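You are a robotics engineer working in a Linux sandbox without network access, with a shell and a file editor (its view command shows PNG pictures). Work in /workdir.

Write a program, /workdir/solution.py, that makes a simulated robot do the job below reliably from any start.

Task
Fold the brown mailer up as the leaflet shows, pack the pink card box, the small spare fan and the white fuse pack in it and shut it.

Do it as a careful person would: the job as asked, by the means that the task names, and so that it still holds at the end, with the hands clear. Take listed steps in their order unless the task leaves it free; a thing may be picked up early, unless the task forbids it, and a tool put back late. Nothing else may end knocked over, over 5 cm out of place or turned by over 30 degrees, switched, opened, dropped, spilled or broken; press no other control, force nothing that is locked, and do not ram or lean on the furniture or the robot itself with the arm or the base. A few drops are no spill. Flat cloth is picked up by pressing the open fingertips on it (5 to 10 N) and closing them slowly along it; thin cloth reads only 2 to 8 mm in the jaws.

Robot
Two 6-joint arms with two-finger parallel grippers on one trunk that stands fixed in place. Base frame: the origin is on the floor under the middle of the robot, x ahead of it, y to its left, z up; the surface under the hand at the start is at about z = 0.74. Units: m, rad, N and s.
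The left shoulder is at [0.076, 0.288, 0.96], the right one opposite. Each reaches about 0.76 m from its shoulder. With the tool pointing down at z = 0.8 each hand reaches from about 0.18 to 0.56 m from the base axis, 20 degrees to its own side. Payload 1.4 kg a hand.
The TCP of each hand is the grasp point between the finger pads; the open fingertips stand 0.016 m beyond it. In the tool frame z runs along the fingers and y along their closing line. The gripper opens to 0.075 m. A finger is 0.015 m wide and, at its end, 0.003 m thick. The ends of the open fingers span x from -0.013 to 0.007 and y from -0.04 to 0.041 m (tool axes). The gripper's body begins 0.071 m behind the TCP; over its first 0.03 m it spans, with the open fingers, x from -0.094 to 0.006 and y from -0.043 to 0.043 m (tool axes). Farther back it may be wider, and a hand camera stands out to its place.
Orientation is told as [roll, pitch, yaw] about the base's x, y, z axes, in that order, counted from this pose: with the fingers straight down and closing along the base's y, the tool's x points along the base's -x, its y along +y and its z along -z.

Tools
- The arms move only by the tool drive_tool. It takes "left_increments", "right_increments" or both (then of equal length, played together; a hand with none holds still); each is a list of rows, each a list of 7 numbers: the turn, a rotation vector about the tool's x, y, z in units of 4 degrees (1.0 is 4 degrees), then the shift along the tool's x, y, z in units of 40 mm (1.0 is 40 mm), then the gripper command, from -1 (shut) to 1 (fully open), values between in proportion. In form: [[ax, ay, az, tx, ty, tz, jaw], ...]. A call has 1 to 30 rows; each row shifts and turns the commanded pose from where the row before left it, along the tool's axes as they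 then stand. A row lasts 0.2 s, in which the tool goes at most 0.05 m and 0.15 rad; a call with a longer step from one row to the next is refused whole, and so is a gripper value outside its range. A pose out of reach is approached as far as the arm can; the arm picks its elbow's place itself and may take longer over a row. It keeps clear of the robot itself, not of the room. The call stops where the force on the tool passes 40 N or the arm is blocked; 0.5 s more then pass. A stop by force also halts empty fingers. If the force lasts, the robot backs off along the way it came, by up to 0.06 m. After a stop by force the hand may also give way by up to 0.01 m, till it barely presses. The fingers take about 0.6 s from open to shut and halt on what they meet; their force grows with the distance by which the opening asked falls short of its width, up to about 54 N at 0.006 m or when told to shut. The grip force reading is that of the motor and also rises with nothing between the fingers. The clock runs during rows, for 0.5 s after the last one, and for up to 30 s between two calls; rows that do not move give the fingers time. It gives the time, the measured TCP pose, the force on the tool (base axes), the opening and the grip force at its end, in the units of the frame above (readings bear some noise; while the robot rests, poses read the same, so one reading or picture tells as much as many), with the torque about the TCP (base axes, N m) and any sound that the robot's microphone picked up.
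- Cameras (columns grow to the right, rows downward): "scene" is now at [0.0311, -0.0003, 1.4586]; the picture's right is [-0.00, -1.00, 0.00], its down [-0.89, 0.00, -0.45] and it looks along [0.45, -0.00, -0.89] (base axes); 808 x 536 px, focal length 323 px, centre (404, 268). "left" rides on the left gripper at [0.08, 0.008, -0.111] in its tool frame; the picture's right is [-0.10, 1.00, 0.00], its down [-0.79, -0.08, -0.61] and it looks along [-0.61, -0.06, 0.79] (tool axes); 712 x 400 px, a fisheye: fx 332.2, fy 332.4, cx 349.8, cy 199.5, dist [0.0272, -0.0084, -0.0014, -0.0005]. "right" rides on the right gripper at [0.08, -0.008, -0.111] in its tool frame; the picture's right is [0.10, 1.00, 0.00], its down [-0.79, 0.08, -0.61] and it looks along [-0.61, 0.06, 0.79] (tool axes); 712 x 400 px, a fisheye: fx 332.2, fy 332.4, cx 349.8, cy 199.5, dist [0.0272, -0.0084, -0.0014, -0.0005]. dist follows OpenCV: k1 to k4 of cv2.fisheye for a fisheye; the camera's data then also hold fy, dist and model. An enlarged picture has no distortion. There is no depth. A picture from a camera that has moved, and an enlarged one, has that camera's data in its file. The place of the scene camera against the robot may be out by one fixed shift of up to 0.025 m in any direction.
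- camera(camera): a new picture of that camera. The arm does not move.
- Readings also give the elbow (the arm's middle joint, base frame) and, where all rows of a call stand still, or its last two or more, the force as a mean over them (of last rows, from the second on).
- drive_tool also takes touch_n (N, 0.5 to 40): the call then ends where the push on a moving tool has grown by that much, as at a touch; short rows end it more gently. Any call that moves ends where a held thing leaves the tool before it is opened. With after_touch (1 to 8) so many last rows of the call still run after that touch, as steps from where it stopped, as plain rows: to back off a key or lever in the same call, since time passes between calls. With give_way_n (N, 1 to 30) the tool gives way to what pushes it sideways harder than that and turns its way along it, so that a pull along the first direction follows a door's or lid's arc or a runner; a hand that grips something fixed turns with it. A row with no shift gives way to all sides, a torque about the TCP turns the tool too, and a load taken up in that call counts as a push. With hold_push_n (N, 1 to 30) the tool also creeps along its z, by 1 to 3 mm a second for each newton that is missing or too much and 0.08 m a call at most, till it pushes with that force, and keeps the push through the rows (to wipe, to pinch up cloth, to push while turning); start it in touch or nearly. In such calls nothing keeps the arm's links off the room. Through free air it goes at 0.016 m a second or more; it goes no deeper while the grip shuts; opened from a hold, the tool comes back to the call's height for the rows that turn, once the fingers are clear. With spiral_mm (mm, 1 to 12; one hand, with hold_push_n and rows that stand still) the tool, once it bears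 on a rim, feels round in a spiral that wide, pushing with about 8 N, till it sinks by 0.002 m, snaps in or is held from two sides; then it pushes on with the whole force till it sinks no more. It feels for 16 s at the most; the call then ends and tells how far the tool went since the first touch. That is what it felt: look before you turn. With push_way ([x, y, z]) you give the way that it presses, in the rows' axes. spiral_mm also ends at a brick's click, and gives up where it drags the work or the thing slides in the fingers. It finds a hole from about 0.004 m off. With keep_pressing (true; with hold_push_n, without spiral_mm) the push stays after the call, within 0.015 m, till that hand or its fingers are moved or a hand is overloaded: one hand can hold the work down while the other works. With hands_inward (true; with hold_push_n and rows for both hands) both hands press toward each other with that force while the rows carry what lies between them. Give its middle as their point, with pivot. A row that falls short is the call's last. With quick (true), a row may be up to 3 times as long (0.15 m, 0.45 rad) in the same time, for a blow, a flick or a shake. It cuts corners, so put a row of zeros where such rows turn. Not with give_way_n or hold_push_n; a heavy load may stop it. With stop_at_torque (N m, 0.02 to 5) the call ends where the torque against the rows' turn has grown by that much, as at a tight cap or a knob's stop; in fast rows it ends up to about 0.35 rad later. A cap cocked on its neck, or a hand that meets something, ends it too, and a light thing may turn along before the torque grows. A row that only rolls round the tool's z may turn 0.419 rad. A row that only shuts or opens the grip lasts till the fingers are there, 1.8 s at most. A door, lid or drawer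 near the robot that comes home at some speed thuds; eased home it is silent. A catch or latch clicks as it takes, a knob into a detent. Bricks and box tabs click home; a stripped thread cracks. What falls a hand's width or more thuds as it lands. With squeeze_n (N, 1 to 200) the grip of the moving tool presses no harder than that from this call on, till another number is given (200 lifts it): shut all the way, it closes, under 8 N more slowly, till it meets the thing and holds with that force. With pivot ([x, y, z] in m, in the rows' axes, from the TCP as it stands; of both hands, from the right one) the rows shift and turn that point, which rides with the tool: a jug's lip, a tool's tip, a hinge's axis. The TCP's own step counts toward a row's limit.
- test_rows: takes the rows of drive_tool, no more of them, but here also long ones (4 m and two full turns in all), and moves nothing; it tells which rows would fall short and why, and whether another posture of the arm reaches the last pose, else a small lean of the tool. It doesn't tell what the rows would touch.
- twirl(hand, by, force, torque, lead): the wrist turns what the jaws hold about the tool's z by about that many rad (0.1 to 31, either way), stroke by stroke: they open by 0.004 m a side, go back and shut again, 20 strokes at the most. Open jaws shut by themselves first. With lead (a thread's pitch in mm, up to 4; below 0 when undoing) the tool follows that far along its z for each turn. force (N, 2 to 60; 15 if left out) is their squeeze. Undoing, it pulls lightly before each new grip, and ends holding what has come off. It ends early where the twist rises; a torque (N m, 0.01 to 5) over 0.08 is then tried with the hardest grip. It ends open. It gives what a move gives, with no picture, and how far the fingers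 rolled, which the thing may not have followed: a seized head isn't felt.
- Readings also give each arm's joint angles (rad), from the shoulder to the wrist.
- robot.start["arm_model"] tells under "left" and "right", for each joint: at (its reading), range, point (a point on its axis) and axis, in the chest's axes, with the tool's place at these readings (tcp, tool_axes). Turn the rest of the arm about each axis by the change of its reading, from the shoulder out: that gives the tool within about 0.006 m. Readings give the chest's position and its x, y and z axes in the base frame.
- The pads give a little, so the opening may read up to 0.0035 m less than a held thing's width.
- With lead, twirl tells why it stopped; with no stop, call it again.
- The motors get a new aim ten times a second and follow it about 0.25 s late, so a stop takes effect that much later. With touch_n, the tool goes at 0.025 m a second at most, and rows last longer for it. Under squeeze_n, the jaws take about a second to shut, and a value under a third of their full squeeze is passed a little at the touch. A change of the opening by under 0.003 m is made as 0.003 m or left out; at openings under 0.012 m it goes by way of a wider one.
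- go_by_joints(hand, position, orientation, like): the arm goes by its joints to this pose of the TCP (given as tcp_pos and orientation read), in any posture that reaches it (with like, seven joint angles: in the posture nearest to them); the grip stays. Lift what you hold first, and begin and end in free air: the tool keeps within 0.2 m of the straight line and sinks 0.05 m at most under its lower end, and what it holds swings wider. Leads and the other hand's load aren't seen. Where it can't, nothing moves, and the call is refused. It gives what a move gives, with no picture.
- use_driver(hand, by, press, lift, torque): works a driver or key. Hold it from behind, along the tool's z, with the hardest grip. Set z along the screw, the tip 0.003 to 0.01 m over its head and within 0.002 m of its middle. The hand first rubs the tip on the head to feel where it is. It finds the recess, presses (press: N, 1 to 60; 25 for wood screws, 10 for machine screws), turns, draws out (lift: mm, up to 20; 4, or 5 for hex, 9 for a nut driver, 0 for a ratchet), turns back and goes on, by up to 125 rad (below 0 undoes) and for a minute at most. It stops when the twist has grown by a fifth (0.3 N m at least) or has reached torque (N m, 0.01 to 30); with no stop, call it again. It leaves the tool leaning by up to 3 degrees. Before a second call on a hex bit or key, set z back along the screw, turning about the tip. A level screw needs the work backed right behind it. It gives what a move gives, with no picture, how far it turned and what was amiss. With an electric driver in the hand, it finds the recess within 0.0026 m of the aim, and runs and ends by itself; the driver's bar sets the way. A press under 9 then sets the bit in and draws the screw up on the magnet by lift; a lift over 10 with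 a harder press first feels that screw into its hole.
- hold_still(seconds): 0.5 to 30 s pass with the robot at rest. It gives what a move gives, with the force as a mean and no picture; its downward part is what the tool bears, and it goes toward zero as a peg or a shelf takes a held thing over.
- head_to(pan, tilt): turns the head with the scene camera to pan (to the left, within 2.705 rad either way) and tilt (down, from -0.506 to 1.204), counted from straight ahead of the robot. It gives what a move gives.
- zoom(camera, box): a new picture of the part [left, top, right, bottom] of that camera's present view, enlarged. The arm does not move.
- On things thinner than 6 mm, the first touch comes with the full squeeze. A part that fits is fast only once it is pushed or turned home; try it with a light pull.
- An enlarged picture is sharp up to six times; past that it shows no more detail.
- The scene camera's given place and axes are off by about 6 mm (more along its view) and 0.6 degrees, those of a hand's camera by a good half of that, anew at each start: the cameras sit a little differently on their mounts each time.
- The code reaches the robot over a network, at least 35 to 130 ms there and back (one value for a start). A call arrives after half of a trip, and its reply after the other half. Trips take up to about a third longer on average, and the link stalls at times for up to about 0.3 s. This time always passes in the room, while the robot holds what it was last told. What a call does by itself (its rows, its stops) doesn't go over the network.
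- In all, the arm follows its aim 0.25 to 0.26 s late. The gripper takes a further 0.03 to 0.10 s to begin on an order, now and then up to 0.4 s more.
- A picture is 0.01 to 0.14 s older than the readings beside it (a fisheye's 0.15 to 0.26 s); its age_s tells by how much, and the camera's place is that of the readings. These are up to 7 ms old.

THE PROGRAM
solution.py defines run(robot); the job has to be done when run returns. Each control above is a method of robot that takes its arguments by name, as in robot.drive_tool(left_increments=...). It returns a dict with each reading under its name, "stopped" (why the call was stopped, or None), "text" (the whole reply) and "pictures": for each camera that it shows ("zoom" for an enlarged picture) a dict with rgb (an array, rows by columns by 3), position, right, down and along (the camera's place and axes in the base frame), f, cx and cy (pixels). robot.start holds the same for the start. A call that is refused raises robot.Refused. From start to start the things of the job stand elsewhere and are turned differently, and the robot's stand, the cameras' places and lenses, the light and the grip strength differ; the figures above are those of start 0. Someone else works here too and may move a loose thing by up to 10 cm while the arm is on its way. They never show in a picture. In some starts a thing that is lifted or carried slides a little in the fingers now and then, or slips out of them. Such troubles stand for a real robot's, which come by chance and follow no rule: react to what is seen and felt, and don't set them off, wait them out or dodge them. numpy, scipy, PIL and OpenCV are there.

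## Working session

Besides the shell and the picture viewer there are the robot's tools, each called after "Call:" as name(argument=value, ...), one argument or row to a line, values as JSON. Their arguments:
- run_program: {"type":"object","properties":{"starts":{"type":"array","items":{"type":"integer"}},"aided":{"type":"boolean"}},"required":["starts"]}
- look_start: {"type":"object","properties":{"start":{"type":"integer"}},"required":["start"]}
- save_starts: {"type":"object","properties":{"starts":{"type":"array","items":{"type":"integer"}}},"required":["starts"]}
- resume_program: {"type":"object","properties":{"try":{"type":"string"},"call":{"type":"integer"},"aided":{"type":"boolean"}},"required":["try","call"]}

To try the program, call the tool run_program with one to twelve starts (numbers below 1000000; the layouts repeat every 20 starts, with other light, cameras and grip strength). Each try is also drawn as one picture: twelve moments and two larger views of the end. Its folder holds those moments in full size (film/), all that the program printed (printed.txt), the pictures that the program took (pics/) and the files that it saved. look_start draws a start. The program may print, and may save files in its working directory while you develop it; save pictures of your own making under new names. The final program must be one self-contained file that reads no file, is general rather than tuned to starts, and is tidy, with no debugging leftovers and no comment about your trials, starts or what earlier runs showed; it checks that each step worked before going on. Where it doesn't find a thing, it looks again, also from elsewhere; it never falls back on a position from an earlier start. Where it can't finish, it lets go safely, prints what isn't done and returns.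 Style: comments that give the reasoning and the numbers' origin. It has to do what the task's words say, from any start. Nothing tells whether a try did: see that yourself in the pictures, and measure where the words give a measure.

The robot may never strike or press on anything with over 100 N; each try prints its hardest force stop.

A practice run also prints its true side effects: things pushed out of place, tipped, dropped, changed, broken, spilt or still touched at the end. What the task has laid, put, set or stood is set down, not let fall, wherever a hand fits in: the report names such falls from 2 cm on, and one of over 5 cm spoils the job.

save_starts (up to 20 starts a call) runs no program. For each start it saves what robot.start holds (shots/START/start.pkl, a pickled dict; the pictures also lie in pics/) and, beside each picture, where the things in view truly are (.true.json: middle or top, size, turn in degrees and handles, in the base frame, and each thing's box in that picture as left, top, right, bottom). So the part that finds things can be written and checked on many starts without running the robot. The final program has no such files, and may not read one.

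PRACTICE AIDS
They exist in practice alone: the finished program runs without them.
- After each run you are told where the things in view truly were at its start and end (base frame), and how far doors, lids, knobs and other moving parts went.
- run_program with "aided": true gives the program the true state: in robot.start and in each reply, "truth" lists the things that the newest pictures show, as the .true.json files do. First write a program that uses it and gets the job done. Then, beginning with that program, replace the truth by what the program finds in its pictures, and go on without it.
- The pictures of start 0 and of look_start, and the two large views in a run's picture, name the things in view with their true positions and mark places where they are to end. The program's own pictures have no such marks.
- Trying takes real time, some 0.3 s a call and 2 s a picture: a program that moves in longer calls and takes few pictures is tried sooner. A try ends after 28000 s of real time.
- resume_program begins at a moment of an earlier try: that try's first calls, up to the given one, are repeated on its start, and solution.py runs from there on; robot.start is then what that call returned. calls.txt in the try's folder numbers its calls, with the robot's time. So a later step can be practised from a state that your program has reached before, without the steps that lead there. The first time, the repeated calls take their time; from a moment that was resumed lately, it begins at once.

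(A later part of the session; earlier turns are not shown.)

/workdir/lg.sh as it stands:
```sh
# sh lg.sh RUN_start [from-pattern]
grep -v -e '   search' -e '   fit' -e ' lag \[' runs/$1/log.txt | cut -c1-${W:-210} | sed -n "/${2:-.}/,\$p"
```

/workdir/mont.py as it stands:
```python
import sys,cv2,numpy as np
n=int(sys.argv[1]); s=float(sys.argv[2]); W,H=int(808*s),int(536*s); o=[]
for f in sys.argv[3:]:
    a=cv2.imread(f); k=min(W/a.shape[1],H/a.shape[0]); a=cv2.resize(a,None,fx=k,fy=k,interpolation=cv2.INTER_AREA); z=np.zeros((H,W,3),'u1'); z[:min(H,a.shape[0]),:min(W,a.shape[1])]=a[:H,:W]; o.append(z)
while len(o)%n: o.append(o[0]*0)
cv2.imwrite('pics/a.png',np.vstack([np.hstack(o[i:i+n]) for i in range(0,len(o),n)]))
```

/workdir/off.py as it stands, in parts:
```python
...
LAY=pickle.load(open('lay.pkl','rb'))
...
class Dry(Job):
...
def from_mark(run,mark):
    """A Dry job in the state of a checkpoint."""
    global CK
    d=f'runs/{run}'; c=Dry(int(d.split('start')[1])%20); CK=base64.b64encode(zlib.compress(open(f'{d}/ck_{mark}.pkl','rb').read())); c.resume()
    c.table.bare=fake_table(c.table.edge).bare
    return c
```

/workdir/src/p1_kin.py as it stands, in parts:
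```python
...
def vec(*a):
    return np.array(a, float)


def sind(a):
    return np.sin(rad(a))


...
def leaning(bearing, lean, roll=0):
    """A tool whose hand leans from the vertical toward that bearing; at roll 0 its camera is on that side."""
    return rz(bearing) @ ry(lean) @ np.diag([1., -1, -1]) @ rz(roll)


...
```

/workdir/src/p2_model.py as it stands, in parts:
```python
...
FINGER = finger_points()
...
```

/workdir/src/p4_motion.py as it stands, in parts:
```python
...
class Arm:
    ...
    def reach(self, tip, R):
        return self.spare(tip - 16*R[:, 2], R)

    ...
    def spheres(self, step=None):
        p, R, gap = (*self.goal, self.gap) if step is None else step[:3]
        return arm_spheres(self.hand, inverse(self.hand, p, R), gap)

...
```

View /workdir/pics/a.png

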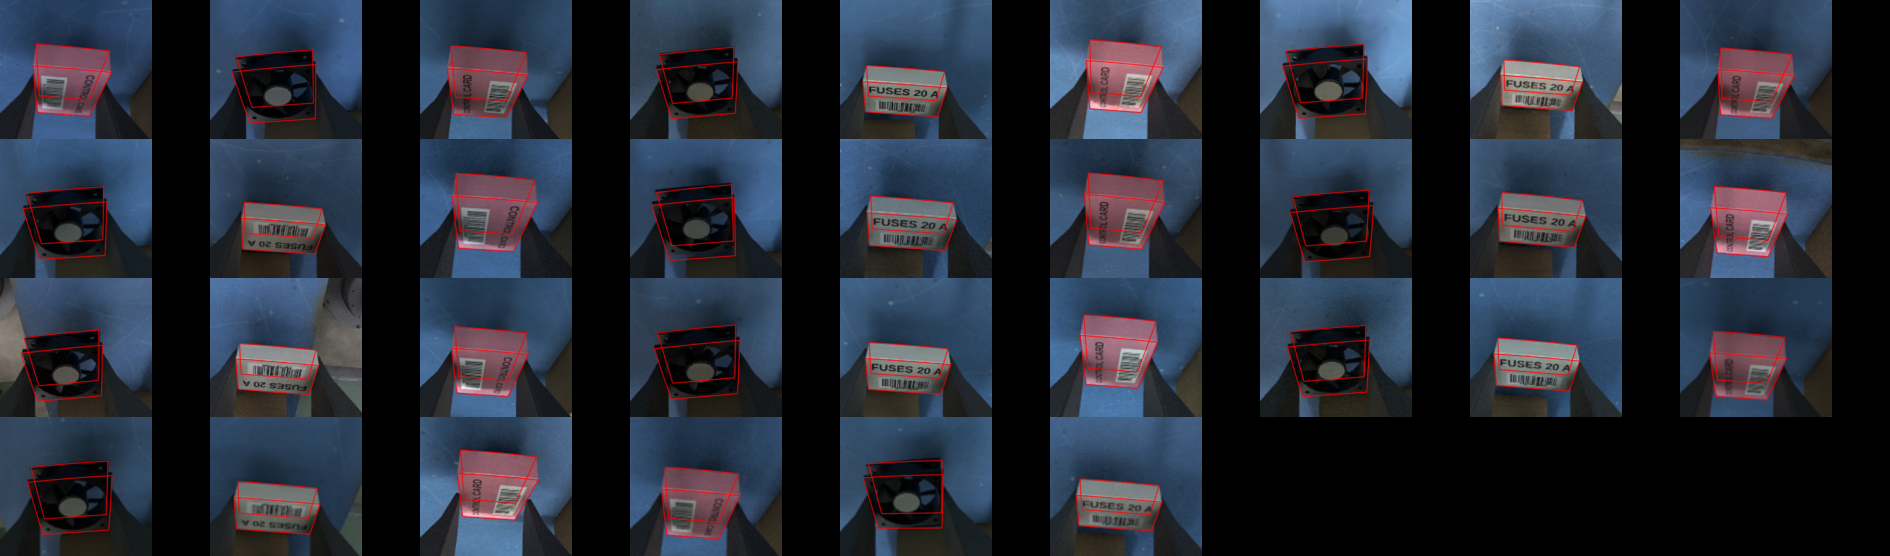

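```bash
cd /workdir && for s in 17 25; do W=150 sh lg.sh 085_start$s '== 13'; done; for s in 12 15 18 19 22 24 26 31; do grep 'pressed' runs/085_start$s/log.txt; done
```

```text
== 13 shut the lid
   seen #128 wrong0 n162 x=453(+4.4~0.1) y=11(-0.1~0.1) yaw=-136(-0.4~0.1)
   seen #129 wrong0 n176 x=453(+4.3~0.1) y=11(-0.0~0.1) yaw=-136(-0.5~0.1)
1410 lid [38.  75.9] [ 2. -3. -1.] tuck=83 lid=33 wingL=87
1411 lid [40 95] [ 5. -6. -4.] wingR=88 tuck=97 lid=36
1412 lid [ 42 116] [ 6. -2. -4.] tuck=111 lid=43
1414 lid [ 52 116] [ 7. -1. -5.] lid=52
1415 lid [ 60 116] [ 8.  1. -6.] lid=60
1417 lid [ 68 113] [ 9.  1. -8.] tuck=113 lid=67 wingL=89
1421 pressed r[15,-12,63] g58.2 F[2,0,-11] tuck=88 lid=92
   seen #130 wrong0 n127 x=453(+3.5~0.1) y=11(-0.2~0.1) yaw=-136(-0.3~0.1) lid=90(-1.5~10.0) tuck=90(+1.9~10.0)
   seen #131 wrong0 n59 x=451(+0.9~0.5) y=14(+2.5~0.4) yaw=-136(-0.2~0.2) lid=81(-10.8~1.0)
1461 TROUBLE the lid does not stay shut l[-145,-501,214] g0.0 F[1,1,0] r[503,181,211] g75.0 F[1,-2,-1] 
['attempt:2054', 'shut_lid:1836']
   seen #132 wrong0 n125 x=454(+3.5~0.1) y=11(-0.3~0.1) yaw=-136(-0.3~0.1)
1473 pressed r[24,-17,63] g58.0 F[-1,0,-13] 
   seen #133 wrong0 n124 x=454(+3.7~0.1) y=11(-0.2~0.1) yaw=-136(-0.3~0.1) lid=90(-1.5~10.0) tuck=90(+1.9~10.0)
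   seen #134 wrong0 n65 x=453(+3.5~0.5) y=14(+3.1~0.5) yaw=-136(-0.4~0.2) lid=82(-9.2~1.0)
MARK s14 1514.9
== 13 shut the lid
   seen #151 wrong7 n217 x=452(-14.4~0.1) y=10(-1.5~0.1) yaw=-136(+0.0~0.1)
   seen #152 wrong3 n223 x=451(-14.5~0.1) y=10(-1.5~0.1) yaw=-136(-0.1~0.1)
1635 lid [38.  75.8] [-1. -3. -0.] tuck=85 lid=34
1637 lid [40 95] [-2. -5.  0.] tuck=100 wingL=88 lid=38
1638 lid [ 42 116] [-3. -6.  0.] tuck=117 lid=42
1640 lid [ 52 116] [-4. -6.  0.] lid=52
1641 lid [ 60 116] [-5. -5. -1.] lid=59
1643 lid [ 68 113] [-4. -6. -4.] lid=66
1647 pressed r[15,-13,63] g57.6 F[2,-2,-6] tuck=88 lid=91
   seen #153 wrong9 n140 x=452(-13.9~0.1) y=11(-1.0~0.1) yaw=-136(-0.0~0.1) lid=90(-1.4~10.0) tuck=90(+1.9~10.0)
   seen #154 wrong0 n53 x=450(-16.3~0.6) y=12(+0.0~0.6) yaw=-136(-0.1~0.2) lid=80(-11.4~1.4)
1688 TROUBLE the lid does not stay shut l[-132,-478,217] g0.0 F[0,0,0] r[507,178,211] g74.7 F[2,-4,-1] 
['attempt:2054', 'shut_lid:1836']
   seen #155 wrong8 n138 x=452(-13.9~0.1) y=11(-1.0~0.1) yaw=-136(+0.0~0.1)
1700 pressed r[27,-15,62] g57.6 F[-2,0,-13] 
   seen #156 wrong6 n137 x=452(-13.7~0.1) y=11(-1.0~0.1) yaw=-136(+0.0~0.1) lid=90(-1.5~10.0) tuck=90(+1.9~10.0)
   seen #157 wrong0 n68 x=450(-15.9~0.3) y=12(+0.4~0.3) yaw=-136(-0.2~0.2) lid=87(-4.9~0.5)
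MARK s14 1742.0
1550 pressed r[17,-12,63] g57.5 F[-2,0,-9] tuck=88 lid=91
1792 pressed r[18,-3,62] g58.3 F[-1,-1,-9] x=453 tuck=88 lid=91 front=89
1451 pressed r[16,-13,62] g58.0 F[-3,0,-8] lid=92 tuck=88
1385 pressed r[19,-17,62] g58.5 F[0,0,-9] lid=92 tuck=88
1348 pressed r[18,-11,63] g58.6 F[0,0,-8] lid=92 tuck=88
1380 pressed r[17,-7,64] g57.7 F[1,-1,-9] lid=91 tuck=88
1398 pressed r[17,-13,63] g58.3 F[-3,0,-13] lid=92 tuck=88
1365 pressed r[19,-14,62] g58.4 F[-1,0,-9] lid=92 tuck=88
```

```bash
cd /workdir && W=190 sh lg.sh 085_start17 '== 2' | head -32; grep -n 'CLOSE\|TIGHT\|RESYNC' runs/085_start*/log.txt | cut -c1-100 | head -30; head -8 runs/085_start22/log.txt | cut -c1-200
```

```text
== 2 fold the front wall
   window 251.5 291.5
   seen #48 wrong94 n389 x=472(+4.7~0.1) y=1(+0.6~0.1) yaw=-180(+0.0~0.0)
322 slid 
   stroke [ 471.7    0.6 -180. ] -> [ 411.2  -10.7 -120. ] [ -60 -115] [-133.2   53.3] [False, False]
   seen #49 wrong129 n344 x=472(+4.7~0.1) y=1(+0.6~0.1) yaw=-180(+0.0~0.0)
   seen #50 wrong224 n279 x=469(+4.6~0.1) y=7(+0.6~0.1) yaw=-177(-0.5~0.0)
   seen #51 wrong200 n263 x=456(+4.2~0.1) y=9(+0.3~0.1) yaw=-167(-0.0~0.0)
   seen #52 wrong176 n197 x=446(+5.0~0.2) y=10(+0.4~0.1) yaw=-158(-0.7~0.0)
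   seen #53 wrong114 n139 x=435(+4.5~0.2) y=11(+0.8~0.1) yaw=-149(-0.2~0.0)
   seen #54 wrong128 n118 x=428(+5.1~0.2) y=13(+0.3~0.1) yaw=-145(-0.5~0.1)
   seen #55 wrong178 n85 x=418(+4.8~0.2) y=9(+0.4~0.2) yaw=-136(-0.1~0.1)
   NOTE right hand out of reach, approached as far as the arm can: row 8 (row 8: the arm would meet the other arm; short by 0.004 m and 0.0 rad)
366 TROUBLE an arm came too near the robot itself l[-5,-124,-2] g0.0 F[2,-2,0] r[-134,32,3] g0.0 F[5,-3,-2] x=404 y=4 yaw=-127
['attempt:2054', 'fold_front:1472', 'slide_blank:1284', 'stroke:1257', 'move:815']
   NOTE left hand out of reach, approached as far as the arm can: row 1 (row 1: the arm would meet the other arm; short by 0.019 m and 0.017 rad)
368 TROUBLE an arm came too near the robot itself l[-7,-125,-2] g0.0 F[1,0,-1] r[-134,31,3] g0.0 F[5,-2,-2] 
['attempt:2054', 'let_go:2050', 'release:1389', 'move:815']
   RESYNC right [ 5.8 -4.1  3.1]
   window 251.5 291.5
   RESYNC left [  1.1   2.4 -17.2]
   seen #56 wrong122 n305 x=406(+4.7~0.1) y=3(+0.9~0.1) yaw=-127(+0.2~0.0)
394 slid x=401 y=2
   stroke [ 405.7    2.9 -126.8] -> [383.5  -0.  -87. ] [-133.2  -53.3] [133.2  53.3] [False, False]
   seen #57 wrong128 n243 x=406(+4.6~0.1) y=3(+0.8~0.1) yaw=-127(+0.2~0.0)
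   seen #58 wrong128 n218 x=400(+4.2~0.1) y=2(+0.4~0.1) yaw=-122(-0.5~0.0)
   seen #59 wrong34 n242 x=394(+4.4~0.1) y=2(+0.5~0.2) yaw=-113(-0.5~0.0)
   seen #60 wrong40 n220 x=392(+4.1~0.1) y=1(+0.6~0.2) yaw=-105(-0.2~0.0)
   seen #61 wrong68 n225 x=391(+3.9~0.1) y=0(+0.3~0.1) yaw=-98(+0.0~0.0)
   seen #62 wrong77 n220 x=393(+4.6~0.1) y=1(+1.6~0.1) yaw=-90(-0.9~0.0)
   seen #63 wrong72 n220 x=392(+4.6~0.1) y=-0(+0.9~0.1) yaw=-89(-0.6~0.0)
   seen #64 wrong67 n217 x=390(+4.3~0.1) y=-1(+1.4~0.1) yaw=-88(+0.2~0.0)
runs/085_start17/log.txt:66:   RESYNC right [ 5.8 -4.1  3.1]
runs/085_start17/log.txt:68:   RESYNC left [  1.1   2.4 -17.2]
runs/085_start22/log.txt:24:   TIGHT hands,stand,leaflet [474.  58.   8.]
== 0 look round and calibrate the arms
   seen #4 wrong132 n143 x=499(+2.9~0.1) y=-103(+10.9~0.2) yaw=-109(+0.2~0.0)
   NOTE stopped in row 3 (left hand): the arm was blocked; the commanded pose is now the measured one
21 TROUBLE stopped in row 3 (left hand): the arm was blocked l[-451,-446,209] g75.0 F[0,1,0] r[439,-151,211] g75.0 F[1,0,0] x=496 y=-114 yaw=-109
['attempt:2054', 'calibrate:1044', 'travel:875', 'move:822']
   seen #8 wrong132 n145 x=499(+2.9~0.1) y=-103(+10.9~0.2) yaw=-109(+0.2~0.0)
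   seen #23 wrong128 n143 x=499(+2.9~0.1) y=-103(+10.9~0.2) yaw=-109(+0.2~0.0)
   seen #38 wrong120 n145 x=499(+2.9~0.1) y=-103(+10.9~0.2) yaw=-109(+0.2~0.0)
```

```bash
cd /workdir && head -16 runs/085_start22/calls.txt | cut -c1-250; sed -n 20,28p runs/085_start22/log.txt | cut -c1-200; python3 - <<'P'
from off import *
for d in sorted(glob.glob('runs/08[45]_start*')):
    c=from_mark(d[5:],'s1'); print(d,c.table.edge,c.table.ends)
P
python3 mont.py 3 0.65 runs/085_start22/pics/000_scene.png $(ls runs/085_start22/pics/*scene.png | sed -n '3p;4p') $(ls runs/084_start17/pics/*right.png | tail -1) $(ls runs/085_start17/pics/*right.png | tail -1) $(ls runs/085_start25/pics/*right.png | tail -2 | head -1)
```

```text
1 1.2 s head_to
2 1.3 s camera
3 8.2 s drive_tool
4 9.9 s drive_tool
5 14.4 s drive_tool
6 14.5 s camera
7 14.6 s camera
8 15.9 s zoom
9 21.4 s drive_tool
10 22.4 s head_to
11 22.5 s camera
12 22.6 s camera
13 22.8 s camera
14 24.0 s zoom
15 34.8 s drive_tool
16 39.0 s drive_tool
   search white [ 489. -402.   70.] 1.2
   fit white [ 487.4 -399.7   67.6] 0.96
   item white [ 487.4 -399.7   67.6] err [-2.6  1.3] 0.6 z 0.0 tilt 0
   aside black [443.6 187.2   9.8] -> [444. 354.   0.] 180 0
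   TIGHT hands,stand,leaflet [474.  58.   8.]
   fit black [443.9 187.6  10. ] 0.86
   item black [443.9 187.6  10. ] err [-6.1  3.6] 1.0 z 0.0 tilt 0
269 grip black l[-267,-144,28] g49.6 F[1,1,1] 
272 grip black l[-427,-201,29] g49.6 F[2,-5,2] 
runs/084_start0 250.5 {'right': np.float64(615.0), 'left': np.float64(579.0)}
runs/084_start1 349.5 {'right': np.float64(621.0), 'left': np.float64(576.0)}
runs/084_start11 238.5 {'right': np.float64(723.0), 'left': np.float64(477.0)}
runs/084_start12 298.5 {'right': np.float64(723.0), 'left': np.float64(477.0)}
runs/084_start13 349.5 {'right': np.float64(624.0), 'left': np.float64(573.0)}
runs/084_start14 295.5 {'right': np.float64(621.0), 'left': np.float64(576.0)}
runs/084_start15 346.5 {'right': np.float64(570.0), 'left': np.float64(621.0)}
runs/084_start16 334.5 {'right': np.float64(681.0), 'left': np.float64(519.0)}
runs/084_start17 301.5 {'right': np.float64(567.0), 'left': np.float64(627.0)}
runs/084_start3 247.5 {'right': np.float64(612.0), 'left': np.float64(576.0)}
runs/084_start7 295.5 {'right': np.float64(564.0), 'left': np.float64(630.0)}
runs/084_start8 241.5 {'right': np.float64(672.0), 'left': np.float64(528.0)}
runs/085_start1 349.5 {'right': np.float64(621.0), 'left': np.float64(576.0)}
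runs/085_start12 298.5 {'right': np.float64(723.0), 'left': np.float64(477.0)}
runs/085_start15 346.5 {'right': np.float64(570.0), 'left': np.float64(621.0)}
runs/085_start17 301.5 {'right': np.float64(567.0), 'left': np.float64(627.0)}
runs/085_start18 340.5 {'right': np.float64(567.0), 'left': np.float64(627.0)}
runs/085_start19 292.5 {'right': np.float64(516.0), 'left': np.float64(678.0)}
runs/085_start22 391.5 {'right': np.float64(666.0), 'left': np.float64(534.0)}
runs/085_start24 295.5 {'right': np.float64(612.0), 'left': np.float64(579.0)}
runs/085_start25 283.5 {'right': np.float64(672.0), 'left': np.float64(525.0)}
runs/085_start26 349.5 {'right': np.float64(720.0), 'left': np.float64(477.0)}
runs/085_start29 283.5 {'right': np.float64(621.0), 'left': np.float64(576.0)}
runs/085_start31 244.5 {'right': np.float64(714.0), 'left': np.float64(480.0)}
```

View /workdir/pics/a.png

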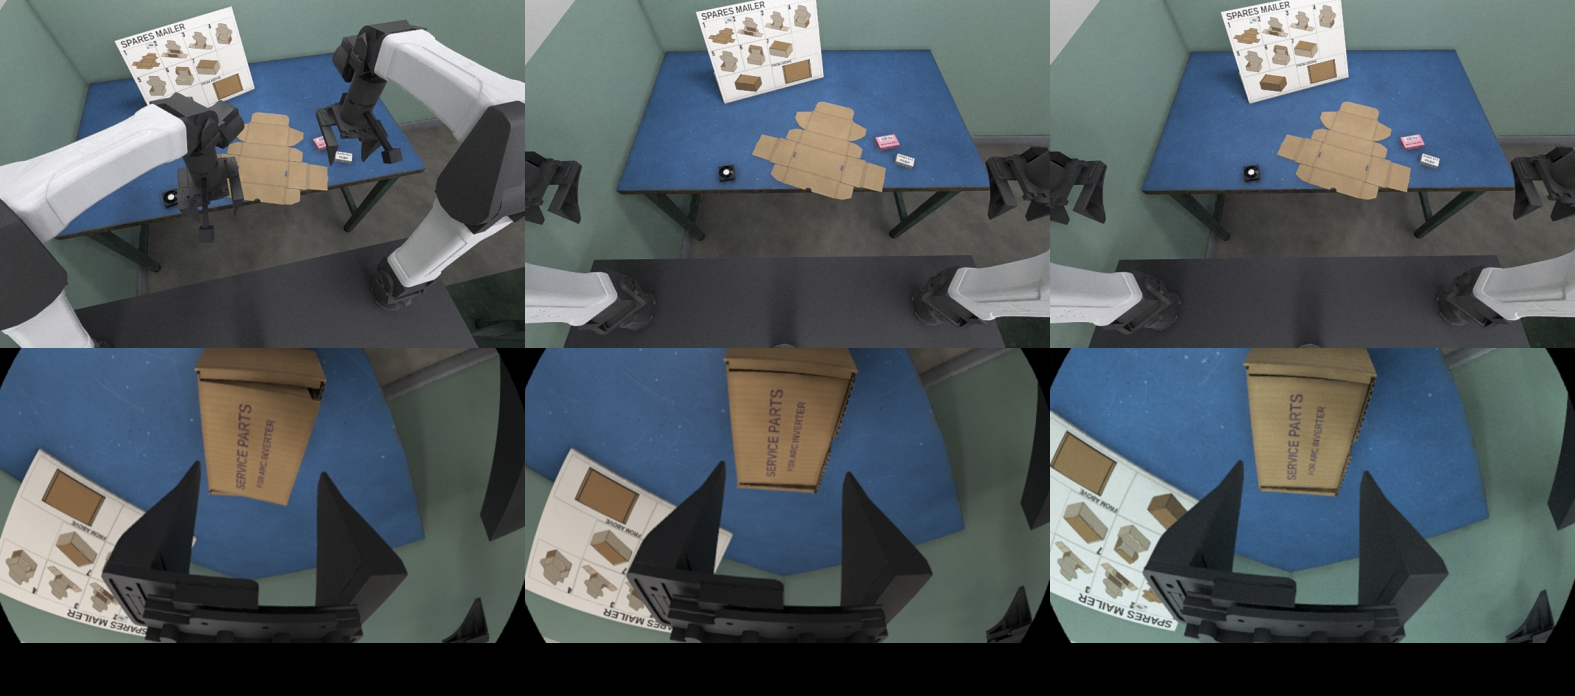

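```bash
cd /workdir && grep -A1 -h 'TROUBLE.*blocked' runs/0[6-8]*_start*/log.txt | cut -c1-150 | tail -20; grep -h 'light (' runs/085_start*/log.txt | head -0; python3 - <<'P'
import re,glob
for d in sorted(glob.glob('runs/085_start*')):
    o=''
    for l in open(d+'/log.txt'):
        m=re.match(r'\d+ (squeeze|light|drag \d+) \(([\d.]+), ([\d.]+)\) ([lr])\S+ g([\d.]+)',l)
        if m:
            g=float(m[2] if m[4]=='l' else m[3])
            o+=f" | sq{g:.0f}" if m[1]=='squeeze' else f" L{g:.0f}" if m[1]=='light' else f" d{m[1][5:]}"
        if 'click' in l: o+='*'
    print(d[9:],o)
P
```

```text
743 TROUBLE stopped in row 3 (right hand): the arm was blocked l[-58,-52,27] g2.2 F[0,0,0] r[87,2,13] g8.7 F[1,-1,-1] innerR=106 topR=74
['do:1833', '<lambda>:1805', 'fold_side:1535', 'roll_side:1498', 'seat_tab:1516', 'move:791']
--
870 TROUBLE stopped in row 3 (right hand): the arm was blocked l[-55,-51,27] g2.1 F[0,1,-2] r[86,3,26] g8.5 F[0,0,-1] topR=62
['do:1833', '<lambda>:1805', 'fold_side:1535', 'roll_side:1498', 'seat_tab:1516', 'move:791']
--
21 TROUBLE stopped in row 3 (left hand): the arm was blocked l[-451,-446,209] g75.0 F[0,1,0] r[439,-151,211] g75.0 F[1,0,0] x=496 y=-114 yaw=-109
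['attempt:2054', 'calibrate:1044', 'travel:875', 'move:822']
start1  | sq37 L11 d12* d16 | sq38 L11 d12 d16* d20
start12  | sq35 L10 d12* d16 | sq36 L11 d12* d16
start15  | sq35 L10 d12* d16 | sq35 L10 d12* d16
start17  | sq34 L10* d12 | sq35 L10* d12
start18  | sq39 L10 d12* d16 | sq31 L9 d12* d16
start19  | sq35 L11 d12 d16* d20 | sq38 L11 d12* d16
start22  | sq34 L11 d12* d16 | sq35 L11 d12* d16
start24  | sq35 L11 d12* d16 | sq33 L10 d12* d16
start25  | sq35 L11 d12* d16 | sq34 L11 d12* d16
start26  | sq37 L11 d12* d16 | sq32 L10 d12* d16
start29  | sq38 L12 d12 d16* d20 | sq38 L11 d12* d16
start31  | sq30 L10* d12 | sq35 L10 d12* d16
```

```bash
cd /workdir && for s in 1 12 15 17 18 19 22 24 25 26 29 31; do echo "$s: $(grep -c '   stroke' runs/085_start$s/log.txt) strokes; off: $(grep -o 'off by [0-9]* [0-9]* [0-9]*' runs/085_start$s/log.txt | cut -c8- | tr '\n' ',')  marks: $(grep 'MARK s' runs/085_start$s/log.txt | awk '{printf "%d ",$3}')"; done
```

```text
1: 3 strokes; off: 7 12 9,5 9 6,5 11 8,  marks: 246 281 589 636 721 894 1088 1148 1197 
12: 4 strokes; off: 2 9 7,6 8 5,5 10 7,5 7 4,  marks: 240 307 660 705 791 968 1158 1224 1274 1317 1379 1454 1524 1591 
15: 6 strokes; off: 18 10 7,5 10 7,10 9 6,21 8 5,28 3 4,2 4 3,  marks: 269 338 882 930 1017 1193 1392 1456 1506 1550 1613 1689 1763 1833 
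17: 2 strokes; off: 7 9 6,  marks: 244 321 539 584 670 841 1031 1091 1140 1183 1244 1320 1394 1514 
18: 2 strokes; off: 44 3 5,2 6 5,  marks: 246 327 519 565 651 827 1022 1093 1171 1215 1277 1353 1424 1492 
19: 1 strokes; off: 5 7 4,  marks: 243 324 472 519 608 785 980 1042 1098 1143 1205 1283 1357 1427 
22: 1 strokes; off: 34 7 7,  marks: 247 285 435 483 569 745 942 1012 1065 1111 1174 1250 1321 1390 
24: 1 strokes; off: 11 11 8,  marks: 251 317 480 526 612 788 982 1044 1093 1140 1202 1279 1352 1422 
25: 6 strokes; off: 8 12 9,5 8 5,26 3 7,27 3 7,1 5 4,4 6 5,  marks: 258 297 741 787 874 1053 1246 1311 1361 1409 1472 1549 1620 1742 
26: 1 strokes; off: 25 7 7,  marks: 237 274 423 470 556 736 926 1059 1110 1158 1221 1297 1371 1439 
29: 1 strokes; off: 2 8 6,  marks: 247 292 448 494 583 767 964 
31: 1 strokes; off: 6 9 6,  marks: 249 319 470 515 602 774 967 1028 1080 1125 1188 1263 1338 1406 
```

```bash
cd /workdir && grep -h 'aside' runs/08[45]_start*/log.txt | awk '$(NF-1)%90!=0 || $NF>20' ; cat > t10.py <<'P'
from off import *
c=Dry(1)
for n in range(20):
    print(n,[(k[:5],round(np.hypot(v[0]-60,abs(v[1])-300))) for k,v in LAY[n]['items'].items()],end='; ')
print()
arm=c.arms['right']
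for lean in (28,38,48,56,64,72):
    o=[]
    for off_ in (0,10,20,30,45,55,70,90):
        best=0
        for r in range(500,800,5):
            if arm.reach(vec(60+r,-300,746),leaning(180+off_,lean))>0.025 and arm.reach(vec(60+r,-300,746+55),leaning(180+off_,lean))>0.025: best=r
        o.append(best)
    R=leaning(180,lean); tip=vec(700,-300,743+6.5*sind(lean)); s=arm.spheres((tip-16*R[:,2],R,75))
    print(lean,o,'low',np.sort(s[:,2]-s[:,3]-740)[[0,8,20]], (s[len(FINGER)*2:,2]-s[len(FINGER)*2:,3]-740).min())
P
python3 t10.py
```

```text
   aside pink [ 532.7 -310.3   31.3] -> [ 408. -354.    0.] 180 28
   aside white [ 563.2 -186.7   30.6] -> [ 516. -354.    0.] 180 28
   aside white [ 626.8 -276.1   58.5] -> [ 444. -462.   90.] 90 48
   aside pink [ 597.  -216.7  134.2] -> [ 516. -354.  180.] 0 48
   aside black [553.1 196.4  56.2] -> [408. 354.  90.] 90 28
   aside white [ 573.6 -211.8    2.8] -> [ 408. -354.    0.] 180 28
   aside white [ 641.2 -364.4  141. ] -> [ 408. -354.  180.] 0 48
1221 TROUBLE there is no way to move the white fuse pack aside l[-488,-263,208] g55.8 F[2,0,-1] r[451,-249,209] g75.0 F[1,-1,0] 
1221 TROUBLE there is no way to move the white fuse pack aside l[-488,-263,208] g55.8 F[2,0,-1] r[451,-249,209] g75.0 F[1,-1,0] 
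1221 TROUBLE there is no way to move the white fuse pack aside l[-488,-263,208] g55.8 F[2,0,-1] r[451,-249,209] g75.0 F[1,-1,0] 
1221 TROUBLE there is no way to move the white fuse pack aside l[-488,-263,208] g55.8 F[2,0,-1] r[451,-249,209] g75.0 F[1,-1,0] 
   aside white [ 626.9 -276.2   58.5] -> [ 444. -462.   90.] 90 48
   aside white [ 607.9 -256.6   56.2] -> [ 408. -354.   90.] 90 48
   aside pink [ 673.  -425.2   92.7] -> [ 408. -414.  180.] 35 48
   aside white [ 556.5 -286.1   73.1] -> [ 360. -366.   90.] 90 28
0 [('pink ', 370), ('small', 367), ('white', 454)]; 1 [('pink ', 346), ('small', 350)]; 2 [('pink ', 511), ('small', 407), ('white', 442)]; 3 [('pink ', 544), ('small', 377), ('white', 318)]; 4 [('pink ', 313), ('small', 387), ('white', 421)]; 5 [('pink ', 417), ('small', 413), ('white', 424)]; 6 [('pink ', 621), ('small', 390), ('white', 443)]; 7 [('pink ', 337), ('small', 506), ('white', 449)]; 8 [('pink ', 462), ('small', 256), ('white', 527)]; 9 [('pink ', 422), ('small', 365), ('white', 513)]; 10 [('pink ', 484), ('small', 329), ('white', 342)]; 11 [('pink ', 450), ('small', 360), ('white', 422)]; 12 [('pink ', 462), ('small', 321), ('white', 395)]; 13 [('pink ', 474), ('small', 367), ('white', 517)]; 14 [('pink ', 402), ('small', 428), ('white', 472)]; 15 [('pink ', 388), ('small', 368), ('white', 354)]; 16 [('pink ', 554), ('small', 430), ('white', 372)]; 17 [('pink ', 338), ('small', 322), ('white', 564)]; 18 [('pink ', 460), ('small', 448), ('white', 556)]; 19 [('pink ', 294), ('small', 468), ('white', 449)]; 
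28 [600, 600, 595, 590, 575, 565, 545, 515] low [ 1.5  8.6 18.2] 63.42678262888717
38 [645, 645, 640, 630, 605, 590, 555, 505] low [ 3.  10.7 21.9] 40.87967664556243
48 [685, 685, 675, 665, 635, 610, 565, 0] low [ 3.  12.3 16. ] 15.069777277588742
56 [715, 710, 705, 690, 655, 625, 570, 0] low [-6.3  7.5 16. ] -6.3185628079356775
64 [735, 730, 725, 710, 675, 645, 575, 0] low [-27.9   6.5  15.3] -27.91480491844925
72 [750, 745, 735, 720, 685, 655, 575, 0] low [-49.3   5.5  14.9] -49.29860276663135
```

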